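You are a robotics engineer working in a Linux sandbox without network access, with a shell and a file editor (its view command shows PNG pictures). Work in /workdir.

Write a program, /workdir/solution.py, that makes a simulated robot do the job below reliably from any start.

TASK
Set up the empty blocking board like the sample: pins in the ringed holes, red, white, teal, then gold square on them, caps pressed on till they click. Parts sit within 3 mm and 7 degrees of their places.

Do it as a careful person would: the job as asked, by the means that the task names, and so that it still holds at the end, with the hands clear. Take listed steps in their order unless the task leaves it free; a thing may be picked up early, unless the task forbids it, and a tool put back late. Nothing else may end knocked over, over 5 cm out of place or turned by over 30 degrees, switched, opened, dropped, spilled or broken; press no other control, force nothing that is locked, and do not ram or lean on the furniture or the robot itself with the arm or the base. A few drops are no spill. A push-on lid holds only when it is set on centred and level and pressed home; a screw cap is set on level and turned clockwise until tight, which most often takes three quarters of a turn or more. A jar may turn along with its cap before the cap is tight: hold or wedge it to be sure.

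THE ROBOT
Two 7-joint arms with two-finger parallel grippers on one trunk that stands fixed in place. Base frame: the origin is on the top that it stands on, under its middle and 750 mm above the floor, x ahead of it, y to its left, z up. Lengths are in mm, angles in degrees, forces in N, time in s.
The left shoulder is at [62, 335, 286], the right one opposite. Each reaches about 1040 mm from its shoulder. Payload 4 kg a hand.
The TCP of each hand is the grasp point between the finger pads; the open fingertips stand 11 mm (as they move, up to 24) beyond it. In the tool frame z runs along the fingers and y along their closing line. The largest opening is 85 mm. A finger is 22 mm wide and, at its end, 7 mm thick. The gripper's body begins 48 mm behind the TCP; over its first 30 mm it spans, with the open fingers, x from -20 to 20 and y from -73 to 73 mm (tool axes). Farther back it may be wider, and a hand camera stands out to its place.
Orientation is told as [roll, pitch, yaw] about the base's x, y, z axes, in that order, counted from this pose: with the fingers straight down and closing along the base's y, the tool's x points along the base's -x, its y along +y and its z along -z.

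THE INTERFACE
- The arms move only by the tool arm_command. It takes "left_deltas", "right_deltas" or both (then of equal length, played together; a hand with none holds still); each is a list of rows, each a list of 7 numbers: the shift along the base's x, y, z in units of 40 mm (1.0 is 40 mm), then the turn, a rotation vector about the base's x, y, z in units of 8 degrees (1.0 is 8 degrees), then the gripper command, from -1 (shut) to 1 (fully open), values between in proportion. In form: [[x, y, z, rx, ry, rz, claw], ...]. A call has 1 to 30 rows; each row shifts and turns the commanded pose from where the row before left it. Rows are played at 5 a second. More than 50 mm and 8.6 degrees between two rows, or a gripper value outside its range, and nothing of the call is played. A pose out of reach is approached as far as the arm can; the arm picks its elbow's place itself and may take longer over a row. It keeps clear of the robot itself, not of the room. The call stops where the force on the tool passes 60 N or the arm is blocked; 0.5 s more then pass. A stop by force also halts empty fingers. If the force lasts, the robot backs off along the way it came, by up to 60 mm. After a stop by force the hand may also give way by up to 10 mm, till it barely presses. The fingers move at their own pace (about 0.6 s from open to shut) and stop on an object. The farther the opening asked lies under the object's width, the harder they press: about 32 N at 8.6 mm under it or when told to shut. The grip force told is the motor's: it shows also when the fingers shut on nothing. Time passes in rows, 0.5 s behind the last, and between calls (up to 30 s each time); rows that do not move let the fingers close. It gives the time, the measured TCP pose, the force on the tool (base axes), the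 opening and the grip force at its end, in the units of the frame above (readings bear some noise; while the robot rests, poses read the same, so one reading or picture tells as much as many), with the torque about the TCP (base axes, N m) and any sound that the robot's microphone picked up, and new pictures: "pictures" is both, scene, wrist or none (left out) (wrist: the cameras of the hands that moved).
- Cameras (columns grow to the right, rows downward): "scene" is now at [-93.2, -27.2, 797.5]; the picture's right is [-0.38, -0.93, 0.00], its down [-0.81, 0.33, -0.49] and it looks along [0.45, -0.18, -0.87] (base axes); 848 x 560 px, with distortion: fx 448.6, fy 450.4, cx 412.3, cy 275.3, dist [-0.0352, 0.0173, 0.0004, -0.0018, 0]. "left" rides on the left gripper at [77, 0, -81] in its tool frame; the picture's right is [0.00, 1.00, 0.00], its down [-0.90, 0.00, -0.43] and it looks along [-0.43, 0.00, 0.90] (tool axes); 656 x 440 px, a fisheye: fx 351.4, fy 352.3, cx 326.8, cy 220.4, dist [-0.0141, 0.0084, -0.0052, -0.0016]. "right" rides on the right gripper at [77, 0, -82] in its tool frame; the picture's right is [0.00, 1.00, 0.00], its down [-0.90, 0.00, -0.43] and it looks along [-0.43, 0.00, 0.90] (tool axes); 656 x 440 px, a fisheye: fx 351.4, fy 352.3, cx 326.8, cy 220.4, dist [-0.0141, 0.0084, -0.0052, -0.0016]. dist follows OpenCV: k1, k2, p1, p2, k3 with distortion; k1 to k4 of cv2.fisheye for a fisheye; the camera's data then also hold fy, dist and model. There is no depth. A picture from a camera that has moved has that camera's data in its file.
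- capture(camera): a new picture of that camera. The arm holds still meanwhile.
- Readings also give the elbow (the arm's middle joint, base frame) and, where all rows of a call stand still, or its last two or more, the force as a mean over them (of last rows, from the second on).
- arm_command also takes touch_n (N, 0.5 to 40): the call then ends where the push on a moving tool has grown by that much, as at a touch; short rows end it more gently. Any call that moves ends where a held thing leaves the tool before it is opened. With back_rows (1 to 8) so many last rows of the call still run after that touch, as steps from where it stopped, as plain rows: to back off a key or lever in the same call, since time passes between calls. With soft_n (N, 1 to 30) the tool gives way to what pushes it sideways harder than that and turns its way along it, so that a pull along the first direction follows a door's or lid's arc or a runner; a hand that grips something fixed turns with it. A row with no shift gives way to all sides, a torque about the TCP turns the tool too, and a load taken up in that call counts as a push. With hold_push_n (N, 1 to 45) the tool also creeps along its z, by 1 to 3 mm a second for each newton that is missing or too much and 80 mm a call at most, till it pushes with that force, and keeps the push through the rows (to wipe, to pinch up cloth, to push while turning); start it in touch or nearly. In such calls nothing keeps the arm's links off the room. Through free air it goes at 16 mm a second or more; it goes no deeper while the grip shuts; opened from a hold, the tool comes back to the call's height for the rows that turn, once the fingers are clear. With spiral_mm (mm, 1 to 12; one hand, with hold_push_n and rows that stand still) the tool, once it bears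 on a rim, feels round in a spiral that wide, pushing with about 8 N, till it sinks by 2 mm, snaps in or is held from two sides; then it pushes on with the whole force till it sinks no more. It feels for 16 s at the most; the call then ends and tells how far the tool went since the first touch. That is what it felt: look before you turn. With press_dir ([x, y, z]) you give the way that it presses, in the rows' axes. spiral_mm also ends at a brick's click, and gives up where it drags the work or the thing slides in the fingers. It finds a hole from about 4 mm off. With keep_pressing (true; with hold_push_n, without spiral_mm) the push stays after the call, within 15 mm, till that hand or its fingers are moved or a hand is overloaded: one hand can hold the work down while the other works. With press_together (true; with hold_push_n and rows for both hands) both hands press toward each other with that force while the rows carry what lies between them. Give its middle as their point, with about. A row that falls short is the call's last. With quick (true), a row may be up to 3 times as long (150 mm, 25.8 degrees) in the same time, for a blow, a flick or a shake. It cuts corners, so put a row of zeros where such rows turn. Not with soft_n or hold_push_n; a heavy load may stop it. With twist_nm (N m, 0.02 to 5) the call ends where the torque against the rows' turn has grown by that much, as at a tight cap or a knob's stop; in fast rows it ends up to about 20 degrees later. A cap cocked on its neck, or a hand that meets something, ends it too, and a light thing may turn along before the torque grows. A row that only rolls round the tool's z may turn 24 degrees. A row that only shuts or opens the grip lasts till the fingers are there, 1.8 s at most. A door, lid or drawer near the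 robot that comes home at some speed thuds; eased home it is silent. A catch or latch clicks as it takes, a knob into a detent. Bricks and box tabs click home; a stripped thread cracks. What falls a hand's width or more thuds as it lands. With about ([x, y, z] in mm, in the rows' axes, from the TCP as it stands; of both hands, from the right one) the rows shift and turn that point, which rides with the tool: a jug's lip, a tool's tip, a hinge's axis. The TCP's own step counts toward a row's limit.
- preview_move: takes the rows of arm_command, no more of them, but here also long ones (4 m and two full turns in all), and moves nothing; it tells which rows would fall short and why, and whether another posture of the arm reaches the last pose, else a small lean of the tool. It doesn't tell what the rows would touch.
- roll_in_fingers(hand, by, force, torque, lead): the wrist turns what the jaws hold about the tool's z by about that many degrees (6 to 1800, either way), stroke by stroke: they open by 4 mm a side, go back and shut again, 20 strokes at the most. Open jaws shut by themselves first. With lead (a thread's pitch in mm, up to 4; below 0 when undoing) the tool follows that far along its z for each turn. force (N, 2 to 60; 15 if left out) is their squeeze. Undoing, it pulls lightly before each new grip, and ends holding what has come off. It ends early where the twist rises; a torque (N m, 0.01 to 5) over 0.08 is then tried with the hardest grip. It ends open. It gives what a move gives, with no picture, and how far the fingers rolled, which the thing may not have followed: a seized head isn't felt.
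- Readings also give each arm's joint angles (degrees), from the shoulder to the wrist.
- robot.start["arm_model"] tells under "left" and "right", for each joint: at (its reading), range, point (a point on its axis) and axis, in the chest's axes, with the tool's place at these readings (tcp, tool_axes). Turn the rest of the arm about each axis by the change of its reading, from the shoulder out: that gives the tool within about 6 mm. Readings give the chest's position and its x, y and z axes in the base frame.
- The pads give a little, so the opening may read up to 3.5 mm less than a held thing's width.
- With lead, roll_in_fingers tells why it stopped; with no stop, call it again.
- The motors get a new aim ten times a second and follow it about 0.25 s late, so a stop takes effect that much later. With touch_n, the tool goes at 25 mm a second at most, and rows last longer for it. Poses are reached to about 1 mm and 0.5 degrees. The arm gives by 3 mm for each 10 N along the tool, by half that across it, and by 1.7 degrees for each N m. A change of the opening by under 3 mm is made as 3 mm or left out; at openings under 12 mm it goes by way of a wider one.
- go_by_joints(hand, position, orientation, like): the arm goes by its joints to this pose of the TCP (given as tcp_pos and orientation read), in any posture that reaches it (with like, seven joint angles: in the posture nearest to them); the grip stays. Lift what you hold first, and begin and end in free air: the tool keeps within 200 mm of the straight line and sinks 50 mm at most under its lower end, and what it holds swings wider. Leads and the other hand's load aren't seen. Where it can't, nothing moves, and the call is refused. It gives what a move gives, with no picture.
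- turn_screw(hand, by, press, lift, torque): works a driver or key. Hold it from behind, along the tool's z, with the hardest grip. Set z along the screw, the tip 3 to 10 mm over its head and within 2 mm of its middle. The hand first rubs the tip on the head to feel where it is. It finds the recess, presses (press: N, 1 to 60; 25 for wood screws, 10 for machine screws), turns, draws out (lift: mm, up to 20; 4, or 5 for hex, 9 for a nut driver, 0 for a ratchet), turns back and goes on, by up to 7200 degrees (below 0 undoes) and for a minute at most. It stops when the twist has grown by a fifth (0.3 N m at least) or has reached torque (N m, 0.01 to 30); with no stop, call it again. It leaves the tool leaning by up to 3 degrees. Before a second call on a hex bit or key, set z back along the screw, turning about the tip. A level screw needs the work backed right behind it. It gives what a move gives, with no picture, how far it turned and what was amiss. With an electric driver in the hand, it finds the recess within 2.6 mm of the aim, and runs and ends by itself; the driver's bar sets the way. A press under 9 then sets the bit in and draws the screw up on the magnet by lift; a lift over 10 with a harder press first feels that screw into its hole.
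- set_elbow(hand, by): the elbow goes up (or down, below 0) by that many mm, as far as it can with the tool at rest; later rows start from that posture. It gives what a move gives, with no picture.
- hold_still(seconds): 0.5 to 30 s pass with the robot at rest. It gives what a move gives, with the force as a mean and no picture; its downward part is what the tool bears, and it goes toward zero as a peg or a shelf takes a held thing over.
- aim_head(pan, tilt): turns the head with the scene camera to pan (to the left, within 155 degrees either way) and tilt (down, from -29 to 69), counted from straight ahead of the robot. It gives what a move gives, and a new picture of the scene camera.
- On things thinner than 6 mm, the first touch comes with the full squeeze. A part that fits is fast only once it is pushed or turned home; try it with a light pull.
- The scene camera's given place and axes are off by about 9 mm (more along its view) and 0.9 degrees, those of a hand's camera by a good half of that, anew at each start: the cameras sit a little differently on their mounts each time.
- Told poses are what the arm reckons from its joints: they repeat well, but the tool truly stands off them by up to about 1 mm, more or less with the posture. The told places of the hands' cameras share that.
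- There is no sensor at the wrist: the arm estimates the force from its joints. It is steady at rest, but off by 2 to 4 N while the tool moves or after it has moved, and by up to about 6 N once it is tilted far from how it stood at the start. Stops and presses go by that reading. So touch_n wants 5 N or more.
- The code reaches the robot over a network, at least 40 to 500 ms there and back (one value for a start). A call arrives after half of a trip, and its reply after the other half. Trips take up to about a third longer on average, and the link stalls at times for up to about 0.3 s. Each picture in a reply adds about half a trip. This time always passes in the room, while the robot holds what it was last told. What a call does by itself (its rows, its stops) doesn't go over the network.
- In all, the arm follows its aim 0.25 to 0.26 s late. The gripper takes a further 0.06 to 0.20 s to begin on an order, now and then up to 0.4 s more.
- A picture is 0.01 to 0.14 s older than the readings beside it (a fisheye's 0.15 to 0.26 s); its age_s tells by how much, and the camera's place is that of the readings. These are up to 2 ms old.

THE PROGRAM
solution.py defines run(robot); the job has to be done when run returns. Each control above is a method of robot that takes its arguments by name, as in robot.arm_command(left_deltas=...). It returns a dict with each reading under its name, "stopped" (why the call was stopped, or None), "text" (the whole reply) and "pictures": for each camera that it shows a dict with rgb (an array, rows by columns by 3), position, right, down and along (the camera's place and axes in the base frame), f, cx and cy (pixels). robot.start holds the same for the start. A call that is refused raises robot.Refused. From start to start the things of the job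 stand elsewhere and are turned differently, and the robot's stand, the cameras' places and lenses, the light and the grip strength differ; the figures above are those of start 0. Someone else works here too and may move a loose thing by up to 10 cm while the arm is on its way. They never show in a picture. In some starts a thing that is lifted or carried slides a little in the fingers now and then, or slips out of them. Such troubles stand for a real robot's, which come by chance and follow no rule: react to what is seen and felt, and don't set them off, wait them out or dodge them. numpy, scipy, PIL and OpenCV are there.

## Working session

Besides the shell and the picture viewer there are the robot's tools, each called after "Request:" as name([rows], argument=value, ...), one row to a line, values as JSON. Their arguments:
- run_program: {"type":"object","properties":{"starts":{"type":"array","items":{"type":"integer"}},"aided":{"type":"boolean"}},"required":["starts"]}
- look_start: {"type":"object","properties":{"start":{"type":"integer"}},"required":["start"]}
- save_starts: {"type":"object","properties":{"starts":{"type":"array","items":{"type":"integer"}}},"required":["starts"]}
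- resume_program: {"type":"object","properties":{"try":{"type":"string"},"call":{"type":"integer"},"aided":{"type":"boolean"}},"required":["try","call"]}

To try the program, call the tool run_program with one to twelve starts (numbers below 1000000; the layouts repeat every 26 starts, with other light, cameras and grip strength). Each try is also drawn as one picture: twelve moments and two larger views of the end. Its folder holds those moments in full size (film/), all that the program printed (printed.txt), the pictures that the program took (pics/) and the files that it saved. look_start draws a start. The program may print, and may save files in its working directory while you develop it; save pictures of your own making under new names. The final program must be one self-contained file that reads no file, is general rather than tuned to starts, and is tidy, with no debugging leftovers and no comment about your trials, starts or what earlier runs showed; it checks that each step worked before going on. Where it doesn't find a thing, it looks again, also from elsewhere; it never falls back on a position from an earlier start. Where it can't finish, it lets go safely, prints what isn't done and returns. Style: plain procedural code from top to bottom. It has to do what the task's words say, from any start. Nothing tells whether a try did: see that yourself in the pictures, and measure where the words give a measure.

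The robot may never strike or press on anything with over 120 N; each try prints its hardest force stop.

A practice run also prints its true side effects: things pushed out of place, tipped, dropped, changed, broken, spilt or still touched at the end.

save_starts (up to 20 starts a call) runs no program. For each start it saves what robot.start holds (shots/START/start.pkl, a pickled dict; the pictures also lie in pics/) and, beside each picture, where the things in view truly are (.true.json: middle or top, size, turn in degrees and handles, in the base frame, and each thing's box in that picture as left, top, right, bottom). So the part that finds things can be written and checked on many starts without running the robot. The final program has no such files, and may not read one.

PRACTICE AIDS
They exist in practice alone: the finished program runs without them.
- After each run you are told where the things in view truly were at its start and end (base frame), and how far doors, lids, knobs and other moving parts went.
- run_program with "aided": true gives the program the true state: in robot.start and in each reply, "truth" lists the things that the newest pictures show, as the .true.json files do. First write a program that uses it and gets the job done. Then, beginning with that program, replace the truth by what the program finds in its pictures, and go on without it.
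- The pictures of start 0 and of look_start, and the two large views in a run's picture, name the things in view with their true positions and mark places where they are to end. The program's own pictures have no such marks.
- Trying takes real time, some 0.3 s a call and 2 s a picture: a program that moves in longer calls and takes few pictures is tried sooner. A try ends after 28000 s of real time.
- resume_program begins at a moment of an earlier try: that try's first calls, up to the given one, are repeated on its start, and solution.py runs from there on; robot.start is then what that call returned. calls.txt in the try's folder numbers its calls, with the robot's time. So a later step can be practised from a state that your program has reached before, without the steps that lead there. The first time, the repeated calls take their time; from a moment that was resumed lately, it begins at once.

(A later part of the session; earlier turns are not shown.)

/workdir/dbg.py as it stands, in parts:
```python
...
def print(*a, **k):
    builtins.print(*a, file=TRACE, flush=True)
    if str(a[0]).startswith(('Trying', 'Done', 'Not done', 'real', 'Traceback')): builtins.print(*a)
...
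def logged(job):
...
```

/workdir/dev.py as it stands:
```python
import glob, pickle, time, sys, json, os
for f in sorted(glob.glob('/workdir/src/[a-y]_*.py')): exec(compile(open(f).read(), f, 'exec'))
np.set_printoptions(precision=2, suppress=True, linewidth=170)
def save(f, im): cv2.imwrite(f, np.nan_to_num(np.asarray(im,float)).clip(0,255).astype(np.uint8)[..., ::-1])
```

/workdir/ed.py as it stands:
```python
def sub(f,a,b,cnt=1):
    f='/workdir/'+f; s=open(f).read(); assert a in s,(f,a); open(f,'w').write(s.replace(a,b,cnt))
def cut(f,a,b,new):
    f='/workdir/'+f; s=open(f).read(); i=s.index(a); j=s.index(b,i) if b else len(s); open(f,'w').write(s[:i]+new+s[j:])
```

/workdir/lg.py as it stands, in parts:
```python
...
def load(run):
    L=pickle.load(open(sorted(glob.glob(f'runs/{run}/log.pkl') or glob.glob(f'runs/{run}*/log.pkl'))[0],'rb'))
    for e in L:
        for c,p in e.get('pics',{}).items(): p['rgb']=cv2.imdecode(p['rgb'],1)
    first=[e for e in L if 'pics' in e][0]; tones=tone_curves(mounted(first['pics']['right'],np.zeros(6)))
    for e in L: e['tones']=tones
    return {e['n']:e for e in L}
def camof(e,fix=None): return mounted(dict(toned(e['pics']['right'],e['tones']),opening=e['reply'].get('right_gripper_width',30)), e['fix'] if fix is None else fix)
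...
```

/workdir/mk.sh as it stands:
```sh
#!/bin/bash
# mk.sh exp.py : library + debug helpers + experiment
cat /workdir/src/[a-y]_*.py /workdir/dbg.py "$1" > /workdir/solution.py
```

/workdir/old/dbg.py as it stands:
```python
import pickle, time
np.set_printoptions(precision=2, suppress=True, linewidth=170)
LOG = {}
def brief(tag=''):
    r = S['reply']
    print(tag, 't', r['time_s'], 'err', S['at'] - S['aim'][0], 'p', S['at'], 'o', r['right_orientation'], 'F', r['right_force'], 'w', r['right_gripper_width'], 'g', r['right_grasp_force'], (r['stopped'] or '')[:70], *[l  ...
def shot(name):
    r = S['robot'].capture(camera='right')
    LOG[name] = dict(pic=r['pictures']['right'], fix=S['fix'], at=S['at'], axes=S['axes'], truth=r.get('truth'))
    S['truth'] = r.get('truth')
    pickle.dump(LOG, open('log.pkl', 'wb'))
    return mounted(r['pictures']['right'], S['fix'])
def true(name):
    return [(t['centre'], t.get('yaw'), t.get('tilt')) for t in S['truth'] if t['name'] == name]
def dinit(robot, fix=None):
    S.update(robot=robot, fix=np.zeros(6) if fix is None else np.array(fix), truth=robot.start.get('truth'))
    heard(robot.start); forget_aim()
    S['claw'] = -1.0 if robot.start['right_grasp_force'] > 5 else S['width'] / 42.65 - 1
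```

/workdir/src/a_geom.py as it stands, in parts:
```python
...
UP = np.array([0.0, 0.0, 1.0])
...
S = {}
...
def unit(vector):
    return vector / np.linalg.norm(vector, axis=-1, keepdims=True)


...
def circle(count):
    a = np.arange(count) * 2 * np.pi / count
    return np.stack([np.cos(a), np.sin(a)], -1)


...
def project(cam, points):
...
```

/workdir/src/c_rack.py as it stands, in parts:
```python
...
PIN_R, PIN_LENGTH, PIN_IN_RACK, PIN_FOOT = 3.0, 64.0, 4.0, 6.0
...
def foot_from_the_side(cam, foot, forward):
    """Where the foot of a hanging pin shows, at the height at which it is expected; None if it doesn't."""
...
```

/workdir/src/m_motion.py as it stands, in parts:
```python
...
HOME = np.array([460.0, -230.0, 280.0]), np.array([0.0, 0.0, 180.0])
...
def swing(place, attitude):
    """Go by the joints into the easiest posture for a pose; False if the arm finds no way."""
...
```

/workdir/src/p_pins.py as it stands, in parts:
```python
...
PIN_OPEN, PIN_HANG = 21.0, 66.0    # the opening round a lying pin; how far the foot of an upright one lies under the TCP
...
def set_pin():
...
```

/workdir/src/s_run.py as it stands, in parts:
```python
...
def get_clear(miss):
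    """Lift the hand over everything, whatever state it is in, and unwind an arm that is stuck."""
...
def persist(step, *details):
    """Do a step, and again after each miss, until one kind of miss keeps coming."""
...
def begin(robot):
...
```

View /tmp/b.png

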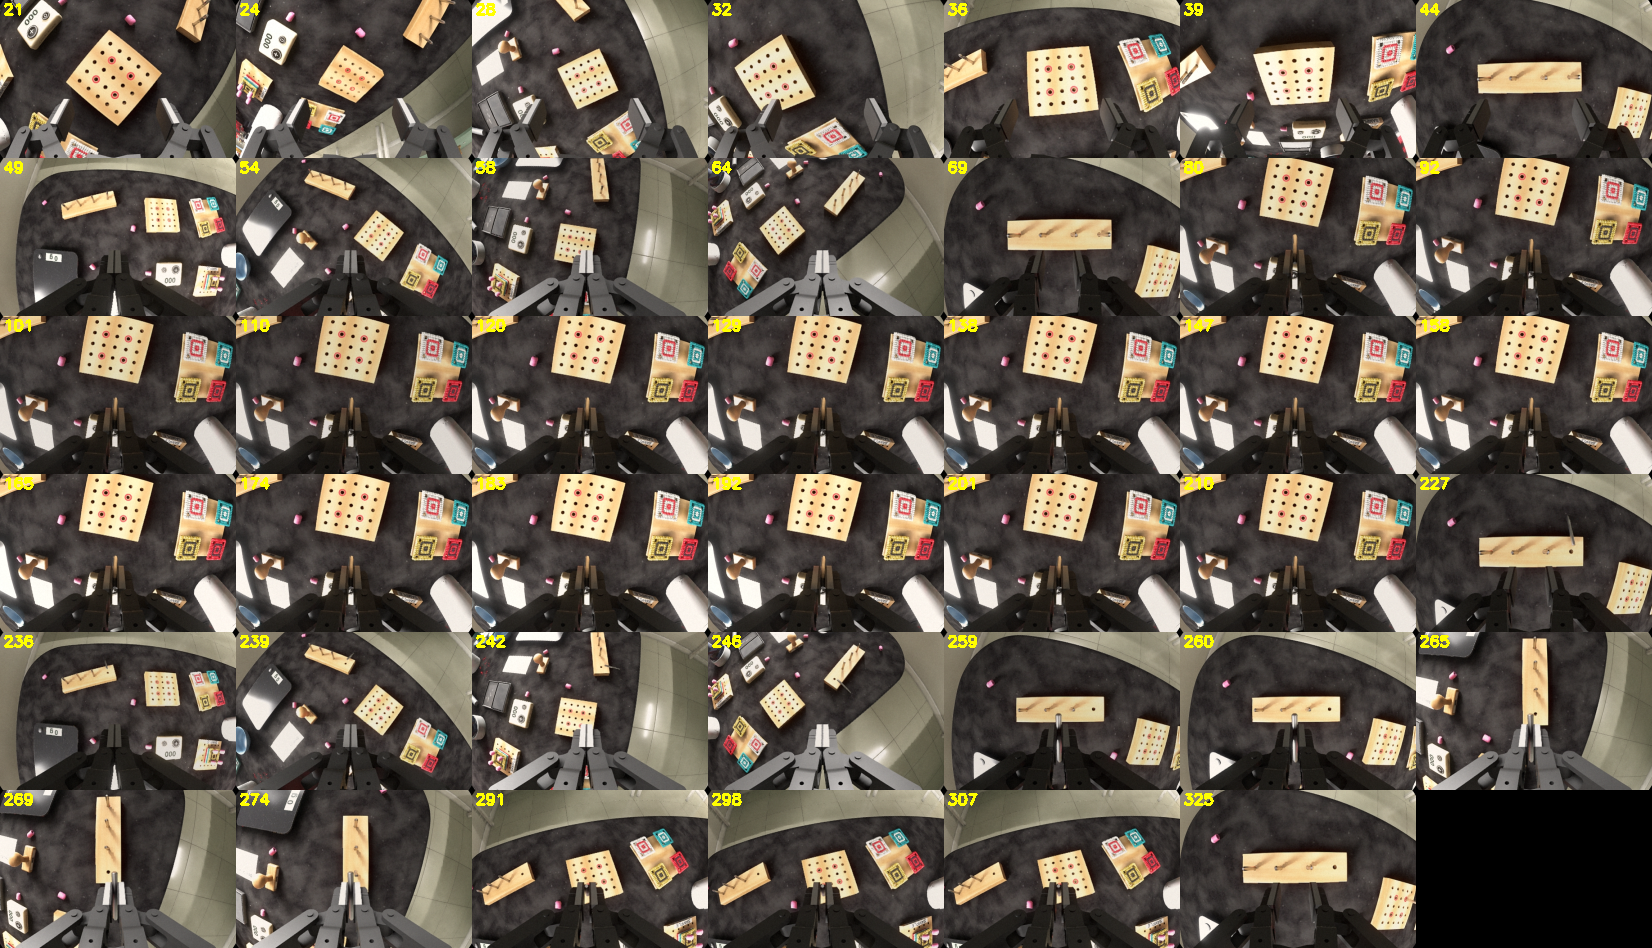

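View /tmp/a.png

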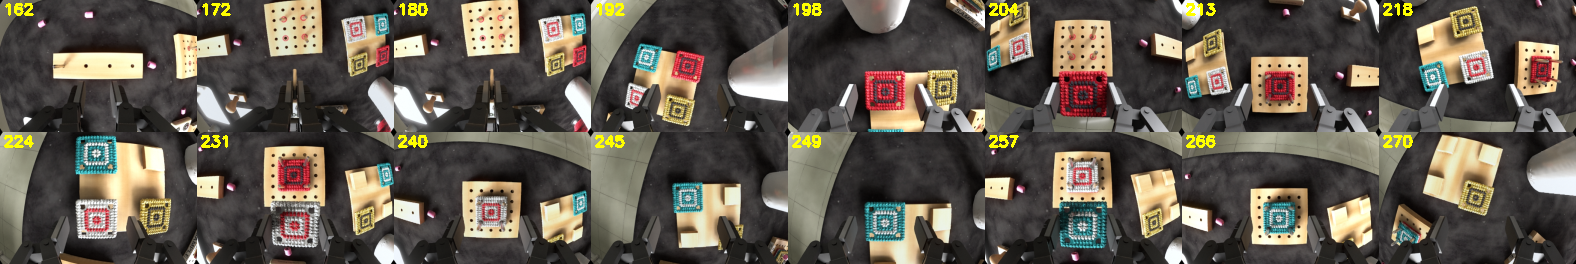

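```bash
cd /workdir && ls src && awk '/^def set_pin/,/^def XXX/' src/*pins*.py | head -90; grep -n "^def thread" -A32 src/m_motion.py | cut -d- -f2-; python - <<'E'
import cv2,numpy as np
ims=[]
for n in (80,92,101,147,210):
    im=cv2.imread(f'runs/044_start809/pics/{n:03d}_right.png')[200:400,268:388]
    im=cv2.resize((255*(im/255)**.6).astype('uint8'),None,fx=2.5,fy=2.5,interpolation=cv2.INTER_CUBIC); cv2.putText(im,str(n),(3,20),0,.7,(0,255,255),2); ims.append(im)
cv2.imwrite('/tmp/a.png',np.hstack(ims))
E
```

```text
a_geom.py
b_board.py
c_rack.py
d_square.py
e_cap.py
f_rod.py
m_motion.py
n_look.py
o_room.py
p_pins.py
q_squares.py
r_caps.py
s_run.py
def set_pin():
    if not still_held() and not take_from_rack():
        take_loose_pin()
    if not S['upright']:
        stand_pin_up()
    attitude = S['over']
    sight_pin(attitude)
    corner = min(S['open'], key=lambda k: pin_tops()[k] @ heading(attitude[2]))
    touch_board(attitude, corner)
    # Each touch may swing the pin in the fingers, so it is sighted anew before each try.
    for offset in np.vstack([np.zeros((2, 2)), 1.1 * circle(4)]):
        sight_pin(attitude)
        mouth = placed(S['board'], CORNERS[corner] + offset)
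        move(*holding_at(np.r_[mouth[:2], PIN_TOP + 16], attitude, S['point']))
        if thread(mouth, attitude, 8):
            break
    else:
        raise Missed('the pin did not go into its hole')
    met = feel(S['aim'][0] - 14 * UP, 6, 2.5)
    left = (S['at'] + S['axes'] @ S['point'])[2] - PIN_FOOT
    print('depth', left)
    if not met or not -4 < left < 7:
        raise Missed('the pin did not go to the bottom of its hole')
    release(20)
    rise()
    if (attitude[1] or abs(left) > 2) and not pin_stands(corner):
        raise Missed('the pin does not stand in its hole')
    S['open'].remove(corner)
182:def thread(mouth, attitude, sink, step=0.0):
    """Lower the held thing until its point is sink mm into a mouth; False if it doesn't go in.

    With a step, it is lifted after a miss and tried that far beside."""
    offsets = [np.zeros(2)] + ([*step * circle(6), *2 * step * circle(12)] if step else [])
    stops = []
    for _ in range(len(offsets)):
        offset = offsets.pop(0)
        place, _ = holding_at(mouth + np.r_[offset, 0], attitude, S['point'])
        move(place + 13 * UP, attitude, pace=20, rest=3)
        S['sounds'] = ''
        met = feel(place - sink * UP, 6, 2.0)
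        stop = S['at'][2] - place[2]
        print('thread', offset, met, stop, S['sounds'])
        if not met or 'snap' in S['sounds'] or stop < max([0] + [height for height, _ in stops]) - 0.7 * sink:
            return True
        stops.append((stop, offset))
        offsets[:0] = [spot for height, spot in stops if height < stop - 0.7 * sink][:1]
        move(np.r_[S['aim'][0][:2], place[2] + 13], pace=10)
    return False


def clear_height():
    """The TCP's height at which the hand and its load pass over everything."""
    return TALLEST + 10 + HANG[S['held']]


def rise(more=0.0):
    place = S['aim'][0]
    if place[2] < clear_height() + more - 1:
        move([place[0], place[1], clear_height() + more], pace=20)
```

View /tmp/a.png

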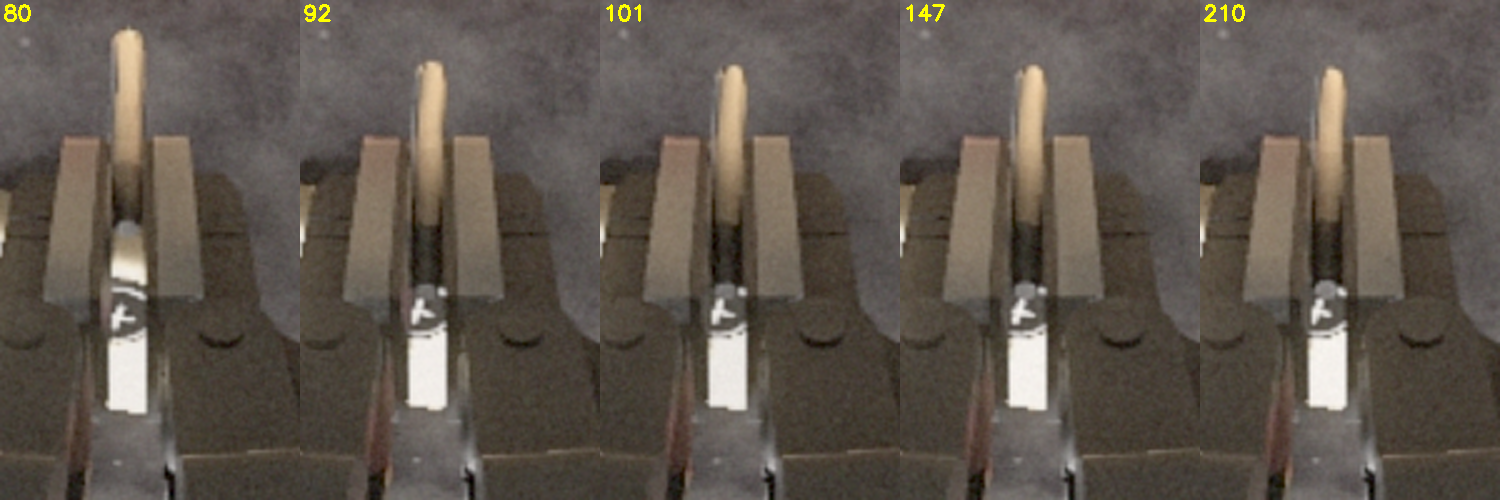

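```bash
cd /workdir && awk '/^def sight_pin/,/^def set_pin/' src/p_pins.py; grep -n "^def persist" -A40 src/s_run.py | cut -d- -f2-; sed -n '76,112p' runs/044_start809/calls.txt | tr '\n' ';'; grep -n "^def held_foot\|^def pin_foot\|^def find_foot" src/*.py
```

```text
def sight_pin(attitude):
    """Look past the held pin at the board; where its foot shows, note how it has swung in the fingers."""
    cam = view_board(lambda: pin_view(attitude))
    locate = foot_from_above if attitude[1] else foot_from_the_side
    foot = locate(cam, S['at'] + S['axes'] @ S['point'], -heading(attitude[2]))
    print('in hand', S['point'], None if foot is None else (foot - S['at']) @ S['axes'] - S['point'])
    if foot is not None:
        S['point'] = (foot - S['at']) @ S['axes']


def set_pin():
42:def persist(step, *details):
    """Do a step, and again after each miss, until one kind of miss keeps coming."""
    misses = []
    while True:
        try:
            return step(*details)
        except Missed as miss:
            misses.append(str(miss))
            if misses.count(misses[-1]) > (2 if 'not found' in misses[-1] else 5) or len(misses) > 14:
                raise
            print(f'Trying again: {miss}.')
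            get_clear(miss)
            S['misses'] += 1
            if S['misses'] >= 3:
                put_back()


def inspect():
    """Check in a last picture that there is a cap on every pin."""
    cam = overlook_board()
    if not all(pink_at(cam, top) for top in pin_tops()):
        raise Missed('a cap does not show on its pin')


def begin(robot):
    S.update({'robot': robot, 'fix': np.zeros(6), 'tones': None, 'claw': 1.0, 'attitude': np.zeros(3), 'sounds': '',
              'held': None, 'lost': None, 'misses': 0, 'failed': [], 'views': [], 'overviews': [],
              'board': None, 'rack': None, 'sample': None, 'squares': {}, 'taken': [], 'caps': [],
              'open': [0, 1, 2, 3], 'bare': [0, 1, 2, 3], 'to press': []})
    scene = robot.start['pictures']['scene']
    note_sample(mounted(toned(scene, tone_curves(mounted(scene, S['fix']))), S['fix']))
    park_other_arm(robot)


def run(robot):
    begin(robot)
    steps = [('finding the board', calibrate), ('finding the rack', note_table)]
    steps += [(f'pin {number}', set_pin) for number in (1, 2, 3, 4)]
    steps += [(f'the {colour} square', lay_square, level) for level, colour in enumerate(COLOURS)]
    steps += [(f'cap {number}', cap_pin) for number in (1, 2, 3, 4)]
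    steps += [('the last check', inspect)]
76 128.8 s arm_command;77 131.3 s arm_command;78 132.6 s arm_command;79 133.7 s arm_command;80 134.1 s preview_move;81 136.8 s arm_command;82 137.2 s capture;83 138.9 s arm_command;84 140.9 s arm_command;85 143.8 s arm_command;86 145.3 s arm_command;87 146.6 s arm_command;88 146.9 s preview_move;89 149.6 s arm_command;90 149.9 s capture;91 151.7 s arm_command;92 153.7 s arm_command;93 156.5 s arm_command;94 158.0 s arm_command;95 159.3 s arm_command;96 159.8 s preview_move;97 162.4 s arm_command;98 162.7 s capture;99 164.4 s arm_command;100 166.5 s arm_command;101 169.3 s arm_command;102 170.9 s arm_command;103 172.2 s arm_command;104 172.5 s preview_move;105 175.1 s arm_command;106 175.5 s capture;107 177.2 s arm_command;108 179.3 s arm_command;109 182.0 s arm_command;110 183.6 s arm_command;111 184.8 s arm_command;112 185.2 s preview_move;
```

```bash
cd /workdir && awk '/^def touch_board/,/^def sight_pin/' src/p_pins.py; awk '/^def foot_from_above/,/^def [a-eg-z]/' src/*.py | head -75; grep -n "^def put_back" -A32 src/s_run.py | cut -d- -f2-
```

```text
def touch_board(attitude, corner):
    """Find by touch, on the flat of the board beside a corner's hole, how far the held pin hangs down.

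    A pin that has slid far is taken anew while it stands there."""
    place, _ = holding_at(placed(S['board'], 1.5 * CORNERS[corner]), attitude, S['point'])
    path([(place + (PIN_TOP + 16 - BOARD_TOP) * UP, attitude), (place + 24 * UP, attitude)], rest=1)
    if not feel(place - 22 * UP, 6, 4):
        raise Missed('the pin did not touch the board')
    S['point'] = S['point'] + (place[2] - S['at'][2]) * UP @ S['axes']
    slid = S['point'][2] - PIN_HANG
    if not attitude[1] and slid > 7:
        grip(14)
        move(S['aim'][0] - slid * UP, pace=6, rest=1)
        S['point'][2] -= slid
        grip(0)
        raise Missed('the pin had slid in the fingers')
    move(S['aim'][0] + 13 * UP, pace=13)


def pin_stands(corner):
    """Whether the shut fingertips meet the top of a pin that is down in a corner's hole."""
    set_opening(0)
    top = pin_tops()[corner] + tip_reach(0) * UP
    travel(top + 22 * UP, stance(S['aim'][1][2]), rest=2)
    met = feel(top - 6 * UP, 6, 4)
    print('top', met, S['at'][2] - top[2])
    met = met and abs(S['at'][2] - top[2]) < 4
    rise()
    return met


def pin_view(attitude):
    """The pose from which the camera sees the board past a held pin, with plain wood behind the pin's foot.

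    A pin that is seen from above has to mirror the dark table, so it hangs over the board's edge."""
    back = heading(attitude[2])
    if attitude[1]:
        edge = max(placed(S['board'], BOARD_EDGES), key=lambda spot: spot @ back)
        return holding_at(edge - 4 * back + 100 * UP, attitude, S['point'])
    return holding_at(np.r_[(S['board'][:3] + 58 * back)[:2], PIN_TOP + 16], attitude, S['point'])


def sight_pin(attitude):
def foot_from_above(cam, foot, forward):
    """The same for a pin that is seen between the fingers, where it is darker than the wood behind it."""
    shifts = np.arange(-4.5, 4.6, 0.125)
    feet = foot + shifts[:, None] * forward
    arc = np.array([heading(bearing(-forward) + a) for a in np.linspace(-45, 45, 9)])
    inside, outside, beyond = [np.nan_to_num(colours_at(cam, feet[:, None] + (PIN_R + out) * arc)).mean(-1)
                               for out in (-0.7, 0.7, 2.0)]
    score = np.median(outside - inside - 1.5 * np.maximum(beyond - outside, 0), axis=-1)
    score = ndimage.gaussian_filter1d(score, 1.5) * (1 - 0.05 * np.abs(shifts))
    return feet[score.argmax()] if score.max() > 20 else None


# ------------------------------------------------------------- the squares

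COLOURS = ('red', 'white', 'teal', 'gold')
SQUARE_HALF, SQUARE_THICK, STAND_TOP = 28.0, 6.0, 16.0
STITCH = 5.3    # height of the stitches' pattern over a square's underside
POSE_STEPS = np.array([0.3, 0.3, 0.6, 0.8, 2.0, 2.0])    # for fitting x, y, z, yaw and the two tips


def square_pattern(local):
28:def put_back():
    """Set what the hand holds down where it was taken, and lift the hand clear."""
    try:
        if still_held():
            place, attitude = S['origin']
            travel(place + 25 * UP, attitude)
            feel(place, 6, 3)
            release(S['width'] + 12)
            S['lost'] = S['at']
        rise()
    except Missed as miss:
        get_clear(miss)


def persist(step, *details):
    """Do a step, and again after each miss, until one kind of miss keeps coming."""
    misses = []
    while True:
        try:
            return step(*details)
        except Missed as miss:
            misses.append(str(miss))
            if misses.count(misses[-1]) > (2 if 'not found' in misses[-1] else 5) or len(misses) > 14:
                raise
            print(f'Trying again: {miss}.')
            get_clear(miss)
            S['misses'] += 1
            if S['misses'] >= 3:
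                put_back()


def inspect():
    """Check in a last picture that there is a cap on every pin."""
```

```bash
cd /workdir && cat > e14.py <<'E'
def run(robot):
    begin(robot)
    swing(*HOME)
    persist(calibrate)
    persist(note_table)
    for _ in range(2):
        try:
            set_pin()
            print('pin set')
            break
        except Missed as miss:
            print('miss', miss)
            get_clear(miss)
            S['misses'] += 1
run = logged(run)
E
./mk.sh e14.py; awk '/^def foot_from_the_side/,/^def foot_from_above/' src/*.py
```

```text
def foot_from_the_side(cam, foot, forward):
    """Where the foot of a hanging pin shows, at the height at which it is expected; None if it doesn't."""
    side = np.cross(UP, forward)
    shifts = placed(np.r_[0, 0, 0, bearing(forward)], mesh(3.5, 1.25, 0.125))[..., None, :]
    arc = np.array([heading(bearing(forward) + a) for a in np.linspace(-60, 60, 9)])
    flanks = np.repeat([side, -side], 6, axis=0)
    heights = np.tile(np.arange(1.0, 13.0, 2.0), 2)[:, None] * UP
    score = np.sqrt(edge_strength(cam, foot + shifts + PIN_R * arc, arc).mean(-1)
                    * edge_strength(cam, foot + shifts + PIN_R * flanks + heights, flanks).mean(-1))
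    score = cv2.GaussianBlur(score, (0, 0), 1.5) - 0.04 * np.linalg.norm(shifts[..., 0, :], axis=-1)
    at = np.unravel_index(score.argmax(), score.shape)
    return foot + shifts[at][0] if score[at] > 0.25 else None


def foot_from_above(cam, foot, forward):
```

Request:
run_program(starts=[809], aided=true)

```text
start 809: the program ran to its end; ended at 143 s after 80 calls; force stops 0; side effects: none; picture: runs/045_start809/film.png
truly, at the start (base frame, mm): blocking board middle [385.0, -194.0, 11.0], turned -42.0 degrees; blocking pin middle [541.0, -97.0, 36.0], turned 61.0 degrees; blocking pin middle [563.0, -58.0, 36.0], turned 61.0 degrees; blocking pin middle [585.0, -19.0, 36.0], turned 61.0 degrees; blocking pin middle [607.0, 20.0, 36.0], turned 61.0 degrees; granny square middle [192.0, -369.0, 19.0], turned 59.0 degrees; granny square middle [315.0, -337.0, 19.0], turned 59.0 degrees; granny square middle [269.0, -415.0, 19.0], turned 59.0 degrees; granny square middle [238.0, -291.0, 19.0], turned 59.0 degrees; pin cap middle [414.0, 80.0, 7.0], turned -179.0 degrees; pin cap middle [709.0, 74.0, 7.0], turned 86.0 degrees; pin cap middle [284.0, -32.0, 7.0], turned 40.0 degrees; pin cap middle [418.0, -93.0, 7.0], turned -55.0 degrees; rubber stamp middle [382.0, 28.0, 39.0], turned 45.0 degrees; zero key middle [260.0, -72.0, 25.0], slid to -0.0 (shut 0.0, open 2.0); index card middle [290.0, 120.0, 0.0], turned 135.0 degrees
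truly, at the end (base frame, mm): blocking board middle [385.0, -194.0, 11.0], turned -42.0 degrees; blocking pin middle [412.0, -192.0, 38.0], turned 33.0 degrees; blocking pin middle [562.0, -59.0, 36.0], turned 60.0 degrees; blocking pin middle [584.0, -20.0, 36.0], turned 60.0 degrees; blocking pin middle [607.0, 20.0, 36.0], turned 60.0 degrees; granny square middle [192.0, -369.0, 19.0], turned 59.0 degrees; granny square middle [315.0, -337.0, 19.0], turned 59.0 degrees; granny square middle [269.0, -415.0, 19.0], turned 59.0 degrees; granny square middle [238.0, -291.0, 19.0], turned 59.0 degrees; pin cap middle [414.0, 80.0, 7.0], turned -179.0 degrees; pin cap middle [709.0, 74.0, 7.0], turned 86.0 degrees; pin cap middle [284.0, -32.0, 7.0], turned 40.0 degrees; pin cap middle [418.0, -93.0, 7.0], turned -55.0 degrees; zero key middle [260.0, -72.0, 25.0], slid to -0.0 (shut 0.0, open 2.0); count key middle [232.0, -100.0, 25.0], slid to -0.0 (shut 0.0, open 2.0); row counter middle [233.0, -78.0, 12.0], turned 45.0 degrees
truly, parts that move: zero key slides from 0 (shut) to 2 (open) mm: -0 at the start, -0 to -0 on the way, -0 at the end; count key slides from 0 (shut) to 2 (open) mm: -0 at the start, -0 to -0 on the way, -0 at the end; kitchen scale tare button slides from 0 (shut) to 2 (open) mm: -0 at the start, -0 to -0 on the way, -0 at the end; press lever turns from 0 (shut) to 65 (open) degrees: -0 at the start, -0 to -0 on the way, -0 at the end
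real 194
```

```bash
cd /workdir && cp old/final_v11.py solution.py
```

```text
(no output)
```

```bash
cd /workdir && cat runs/045_start809/printed.txt | cut -c1-170 | tail -16; diff <(cut -d' ' -f4 runs/045_start809/calls.txt | head -80) <(cut -d' ' -f4 runs/044_start809/calls.txt | head -80) | head -8; cat > t51.py <<'E'
from lg import *
L=pickle.load(open('runs/045_start809/log.pkl','rb'))
for i,e in enumerate(L[-42:]):
    T=[t for t in e['reply'].get('truth',[]) if t['name']=='blocking pin' and np.linalg.norm(np.array(t['centre'])-e['at'])<110]
    if e['name']!='preview_move': print(e['n'],e['who'][-2:],e['at'].round(1),np.round(e['state'].get('point',0),1),[(t['centre'],t['tilt']) for t in T][:1])
E
python t51.py | cut -c1-170
```

```text
real 194
27,28c27
< arm_command
< go_by_joints
---
> preview_move
71d69
< preview_move
73d70
40 ['note_table', 'travel'] [545.  -26.6 115.2] 0 [([541.0, -97.0, 36.0], 0)]
41 ['note_table', 'look'] [385.    9.4 275.3] 0 []
44 ['note_table', 'travel'] [385.    9.4 275.3] 0 []
45 ['note_table', 'look'] [ 318.7 -110.8  274.8] 0 []
48 ['note_table', 'travel'] [ 318.7 -110.8  274.8] 0 []
49 ['note_table', 'look'] [ 392.8 -252.8  275.5] 0 []
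51 ['travel', 'swing'] [ 392.8 -252.8  275.5] 0 []
52 ['note_table', 'travel'] [ 529.6 -266.9  274.7] 0 []
53 ['note_table', 'look'] [ 529.4 -266.8  274.8] 0 []
55 ['travel', 'swing'] [ 529.4 -266.8  274.8] 0 []
56 ['look_at', 'travel'] [545.3 -24.3 169.9] 0 []
57 ['look_at', 'look'] [544.6 -24.6 115.2] 0 [([541.0, -97.0, 36.0], 0)]
59 ['take_standing_pin', 'travel'] [544.6 -24.6 115.2] 0 [([541.0, -97.0, 36.0], 0)]
60 ['feel', 'push'] [539.6 -98.8  98.2] 0 [([541.0, -97.0, 36.0], 0)]
61 ['take_standing_pin', 'grip'] [539.9 -98.8  70. ] 0 [([540.0, -98.0, 36.0], 1)]
62 ['take', 'grip'] [540.  -98.8  70.3] 0 [([540.0, -98.0, 36.0], 1)]
63 ['take_from_rack', 'take_standing_pin'] [540.  -98.7  70.3] [-0.3  0.  66.3] [([540.0, -97.0, 60.0], 1)]
65 ['view_board', 'travel'] [540.1 -98.2  94.2] [-0.3  0.  66.3] [([562.0, -59.0, 36.0], 0)]
66 ['view_board', 'look'] [ 334.  -166.3  152.3] [-0.3  0.  66.3] [([334.0, -166.0, 118.0], 0)]
67 ['set_pin', 'touch_board'] [ 334.  -166.3  152.3] [-0.6  1.2 66.3] []
68 ['feel', 'push'] [ 425.5 -192.6  112.1] [-0.6  1.2 66.3] [([426.0, -192.0, 54.0], 0)]
69 ['feel', 'push'] [ 425.3 -192.3   87.9] [-0.6  1.2 66.3] [([426.0, -192.0, 54.0], 0)]
70 ['set_pin', 'touch_board'] [ 425.5 -192.1   87.9] [-0.6  1.3 65.9] [([426.0, -192.0, 67.0], 0)]
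72 ['view_board', 'travel'] [ 426.1 -192.5  101. ] [-0.6  1.3 65.9] [([335.0, -166.0, 118.0], 0)]
73 ['view_board', 'look'] [ 334.9 -166.   151.8] [-0.6  1.3 65.9] [([335.0, -166.0, 118.0], 0)]
74 ['set_pin'] [ 334.9 -166.   151.8] [-0.6  1.3 65.9] [([413.0, -193.0, 117.0], 0)]
75 ['set_pin', 'thread'] [ 412.9 -193.4  151.3] [-0.6  1.3 65.9] [([413.0, -193.0, 67.0], 0)]
76 ['feel', 'push'] [ 412.6 -193.2  100.7] [-0.6  1.3 65.9] [([412.0, -192.0, 46.0], 1)]
77 ['feel', 'push'] [ 412.3 -192.9   79.9] [-0.6  1.3 65.9] [([413.0, -193.0, 38.0], 1)]
78 ['feel', 'push'] [ 412.4 -192.7   72.1] [-0.6  1.3 65.9] [([412.0, -192.0, 38.0], 1)]
79 ['release', 'grip'] [ 412.3 -192.6   72.1] [-0.6  1.3 65.9] [([412.0, -192.0, 38.0], 0)]
80 ['set_pin', 'rise'] [ 412.3 -192.7   72. ] [-0.6  1.3 65.9] [([412.0, -192.0, 38.0], 0)]
```

```bash
cd /workdir && cat lg.py; grep -n "^def look()" -A16 src/n_look.py | cut -d- -f2-; grep -n "^def toned\|^def mounted\|^def project\|^def edge_strength\|^def colours_at\|^def mesh" -A12 src/*.py | cut -d- -f3- | head -100; python - <<'E'
import pickle
L=pickle.load(open('/workdir/runs/045_start809/log.pkl','rb'))
e=L[72]; print(e['n'],e.keys(), {k:(v if not hasattr(v,'keys') else list(v.keys())) for k,v in e['pics'].items()} if hasattr(e['pics'],'items') else e['pics'])
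E
```

```text
from dev import *
def load(run):
    L=pickle.load(open(sorted(glob.glob(f'runs/{run}/log.pkl') or glob.glob(f'runs/{run}*/log.pkl'))[0],'rb'))
    for e in L:
        for c,p in e.get('pics',{}).items(): p['rgb']=cv2.imdecode(p['rgb'],1)
    first=[e for e in L if 'pics' in e][0]; tones=tone_curves(mounted(first['pics']['right'],np.zeros(6)))
    for e in L: e['tones']=tones
    return {e['n']:e for e in L}
def camof(e,fix=None): return mounted(dict(toned(e['pics']['right'],e['tones']),opening=e['reply'].get('right_gripper_width',30)), e['fix'] if fix is None else fix)
def truth(e,name): return [t for t in e['reply'].get('truth') or [] if t['name']==name]
if __name__=='__main__':
    L=load(sys.argv[1]); sc=float(sys.argv[2]); c=[int(v) for v in sys.argv[3].split(',')]; cols=int(sys.argv[4])
    ns=[int(k) for k in sys.argv[5:]] or [n for n in L if 'pics' in L[n]]
    ims=[]
    for k in ns:
        im=cv2.resize(L[k]['pics']['right']['rgb'][c[1]:c[3],c[0]:c[2]],None,fx=sc,fy=sc,interpolation=cv2.INTER_CUBIC if sc>1 else cv2.INTER_AREA)
        cv2.putText(im,str(k),(4,14),0,0.5,(255,255,0),1); ims.append(im)
    while len(ims)%cols: ims.append(ims[0]*0)
    save('/tmp/a.png',np.vstack([np.hstack(ims[i:i+cols]) for i in range(0,len(ims),cols)]))
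8:def look():
    """A picture of the hand camera, with its colour cast and its mount's error taken out."""
    picture = dict(S['robot'].capture(camera='right')['pictures']['right'], opening=S['width'])
    if S['tones'] is None:
        S['tones'] = tone_curves(mounted(picture, S['fix']))
    return mounted(toned(picture, S['tones']), S['fix'])


def viewpoint(target, attitude, height):
    """The pose at a height from which the hand camera has the target in the middle of its picture."""
    eye, sight = np.array([EYE, SIGHT]) @ tool_axes(attitude).T
    return np.asarray(target[:3], float) - eye + sight * (height + eye[2] - target[2]) / sight[2], attitude


def easy_view(target, yaw, pitch, height):
    """The pose for a picture of a place, as near to this attitude and height as is safe and within reach."""
    views = []
src/a_geom.py:62:def mesh(half_u, half_v, step):
    u, v = np.meshgrid(np.arange(-half_u, half_u + 1e-6, step), np.arange(-half_v, half_v + 1e-6, step))
    return np.stack([u, v], -1)


def circle(count):
    a = np.arange(count) * 2 * np.pi / count
    return np.stack([np.cos(a), np.sin(a)], -1)


# ----------------------------------------------------------------- cameras

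src/a_geom.py:74:def mounted(picture, fix):
    """The picture's camera, with the error of its mount (shift, turn) taken out."""
    axes = np.array([picture['right'], picture['down'], picture['along']], float)
    u, _, vt = np.linalg.svd(axes)
    axes = u @ vt
    return dict(picture, eye=picture['position'] + fix[:3] @ axes, axes=turn(fix[3:]) @ axes, told=picture)


src/a_geom.py:82:def project(cam, points):
    q = (points - cam['eye']) @ cam['axes'].T
    k = cam['dist']
    if cam['model'] == 'fisheye':
        r = np.hypot(q[..., 0], q[..., 1]) + 1e-9
        t = np.minimum(np.arctan2(r, q[..., 2]), 1.45)
        t2 = t * t
        s = t * (1 + t2 * (k[0] + t2 * (k[1] + t2 * (k[2] + t2 * k[3])))) / r
        x, y = q[..., 0] * s, q[..., 1] * s
    else:
        depth = np.maximum(q[..., 2], 1.0)
        a, b = q[..., 0] / depth, q[..., 1] / depth
        r2 = np.minimum(a * a + b * b, 2.0)

src/a_geom.py:130:def colours_at(cam, points):
    return sample(cam['rgb'], project(cam, points))


def hidden_by_hand(cam, pixels, margin=40):
    """Whether the fingers may cover these pixels of the hand camera."""
    spread = 1.2 * pixels[..., 1] + 2 * cam['opening'] - 275
    return (pixels[..., 1] > 235) & (np.abs(pixels[..., 0] - cam['cx']) < spread + margin)


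def tone_curves(cam):
    """Curves for the three colours that make this picture's highlights white and give its table one fixed grey."""
    white = max(np.percentile(cv2.blur(cam['rgb'], (5, 5)).max(-1), 99.5), 200)

src/a_geom.py:155:def toned(picture, curves):
    return dict(picture, rgb=cv2.LUT(np.ascontiguousarray(picture['rgb'], np.uint8), curves))


def disc_mean(image, outer, inner=-1.0):
    n = int(np.ceil(outer))
    r = np.linalg.norm(mesh(n, n, 1), axis=-1)
    kernel = ((r <= outer) & (r > inner)).astype(np.float32)
    return cv2.filter2D(image, -1, kernel / kernel.sum())


def peaks(score, least, spacing):
    """Rows and columns of the local maxima above a level, the highest first."""

src/c_rack.py:65:def edge_strength(cam, points, normals):
    """How much the colour changes across an outline at these points, up to 1."""
    change = colours_at(cam, points + 0.5 * normals) - colours_at(cam, points - 0.5 * normals)
    return np.tanh(np.nan_to_num(np.linalg.norm(change, axis=-1)) / 80)


def foot_from_the_side(cam, foot, forward):
    """Where the foot of a hanging pin shows, at the height at which it is expected; None if it doesn't."""
    side = np.cross(UP, forward)
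    shifts = placed(np.r_[0, 0, 0, bearing(forward)], mesh(3.5, 1.25, 0.125))[..., None, :]
    arc = np.array([heading(bearing(forward) + a) for a in np.linspace(-60, 60, 9)])
    flanks = np.repeat([side, -side], 6, axis=0)
    heights = np.tile(np.arange(1.0, 13.0, 2.0), 2)[:, None] * UP
73 dict_keys(['n', 'name', 'who', 'reply', 'fix', 'at', 'axes', 'state', 'pics']) {'right': ['position', 'right', 'down', 'along', 'f', 'cx', 'cy', 'fy', 'dist', 'model', 'age_s', 'rgb']}
```

```bash
cd /workdir && cat > t52.py <<'E'
from lg import *
L=load('045_start809'); e=L[73]; base=camof(e)
at,axes=e['at'],e['axes']; fwd=axes[:,0]*[1,1,0]; fwd=unit(fwd)
print(fwd, e['state']['aim'])
ims=[]
def show(cam,foot,top):
    im=cv2.resize(cam['rgb'][205:335,303:353],None,fx=5,fy=5,interpolation=cv2.INTER_CUBIC)
    for c,col in ((foot,(0,255,0)),(top,(255,0,0))):
        for p in project(cam,c+PIN_R*np.c_[circle(12),np.zeros(12)]):
            cv2.circle(im,tuple(int(v) for v in (p-[303,205]+.5)*5),1,col,-1)
    ims.append(im)
f=foot_from_the_side(base,at+axes@[0,0,66],fwd); print('045',((f-at)@axes).round(1)); show(base,f,at+2*UP)
for hang in (66,):
  point=np.array([0,0,76.])
  for n in (80,92,101,110,147,210):
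    rgb=cv2.imread(f'runs/044_start809/pics/{n:03d}_right.png')[...,::-1]
    cam=dict(base,rgb=cv2.LUT(np.ascontiguousarray(rgb),e['tones']))
    if n==80: point[2]=66
    f=foot_from_the_side(cam,at+axes@point,fwd)
    print(n,None if f is None else ((f-at)@axes).round(1))
    if f is not None: point=(f-at)@axes
    show(cam,at+axes@point,at+2*UP)
save('/tmp/a.png',np.hstack(ims))
E
python t52.py
```

```text
[ 0.87 -0.5   0.  ] (array([ 334.66, -165.78,  151.88]), array([  0.08,   0.08, 150.35]))
045 [-0.5  1.1 66. ]
80 [ 3.5  0.2 66. ]
92 None
101 None
110 None
147 None
210 None
```

View /tmp/a.png

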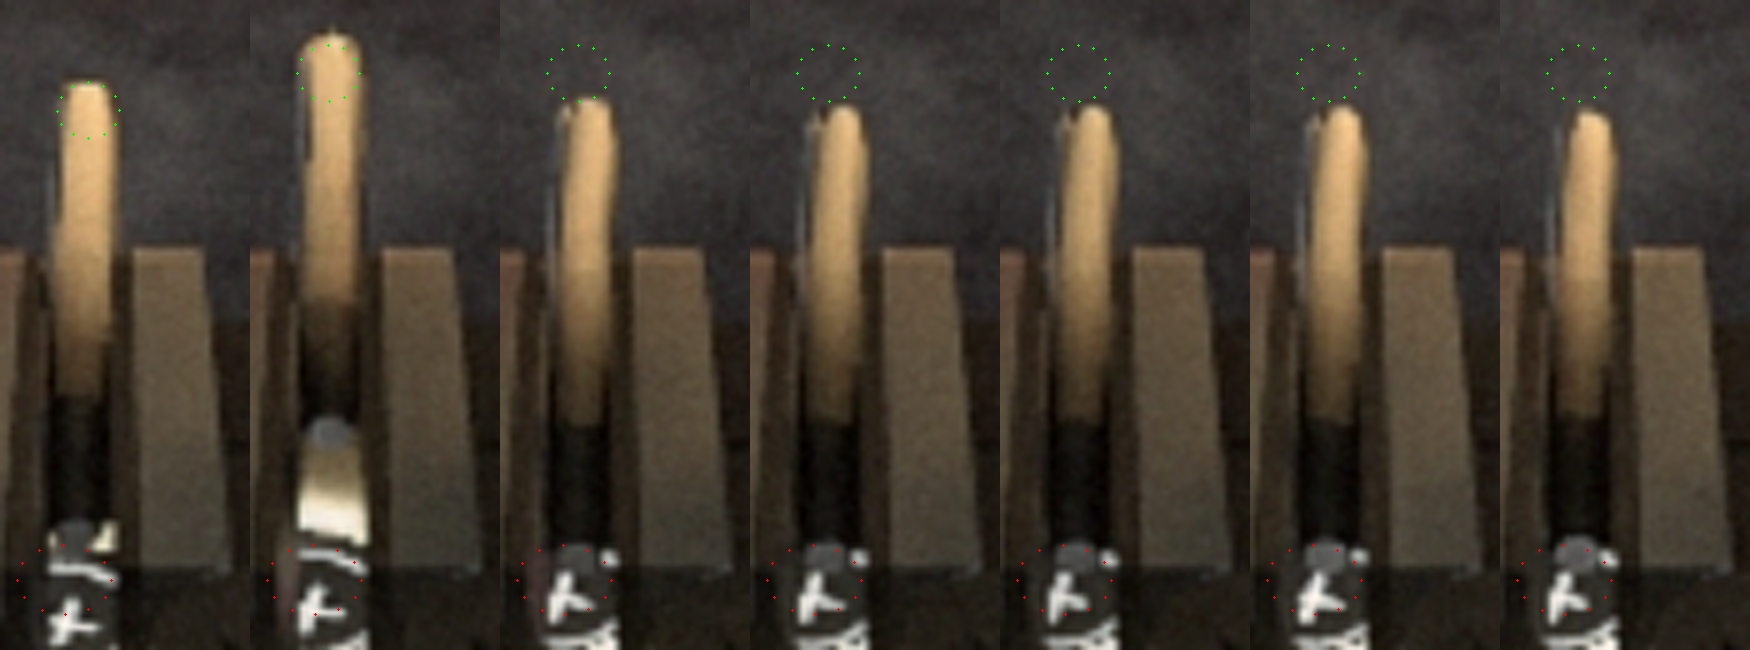

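```bash
cd /workdir && cat > p1.py <<'E'
from ed import *
sub('src/p_pins.py',"""        S['point'][2] -= slid
""","""        S['point'] = np.array([0.0, 0.0, PIN_HANG])
""")
E
python p1.py; sed -i 's/    if n==80: point\[2\]=66/    if n in (80,92): point=np.array([0,0,66.])/' t52.py; python t52.py; awk '/^def take_standing_pin/,/^def take_from_rack/' src/p_pins.py
```

```text
[ 0.87 -0.5   0.  ] (array([ 334.66, -165.78,  151.88]), array([  0.08,   0.08, 150.35]))
045 [-0.5  1.1 66. ]
80 [ 3.5  0.2 66. ]
92 [-2.   0.8 66. ]
101 [-3.   0.9 66. ]
110 [-3.   0.9 66. ]
147 [-3.1  0.8 66. ]
210 [-3.5  0.6 66. ]
def take_standing_pin(foot, yaw):
    """Take an upright pin by its top; False if there is none."""
    set_opening(30)
    pose = foot + PIN_HANG * UP, stance(yaw)
    travel(*raised(pose, 28))
    close_in(pose, 'pin')
    grip(0)
    if S['width'] < 2:
        rise()
        return False
    take('pin', 0, foot, UP, stance(S['rack'][3] % 180 + 90))
    S['upright'] = True
    move(pose[0] + 24 * UP, pace=8)
    return True


def take_from_rack():
```

```bash
cd /workdir && cat > e14.py <<'E'
_take_standing_pin = take_standing_pin
def take_standing_pin(foot, yaw):
    return _take_standing_pin(foot + (8, 10, 12, 6)[len(S['open']) - 1] * UP, yaw)
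def run(robot):
    begin(robot)
    swing(*HOME)
    persist(calibrate)
    persist(note_table)
    for _ in range(4):
        S['misses'] = 0
        persist(set_pin)
run = logged(run)
E
./mk.sh e14.py; sed -n '/^def persist/,/^def inspect/p' solution.py | head -5
```

```text
def persist(step, *details):
    """Do a step, and again after each miss, until one kind of miss keeps coming."""
    misses = []
    while True:
        try:
```

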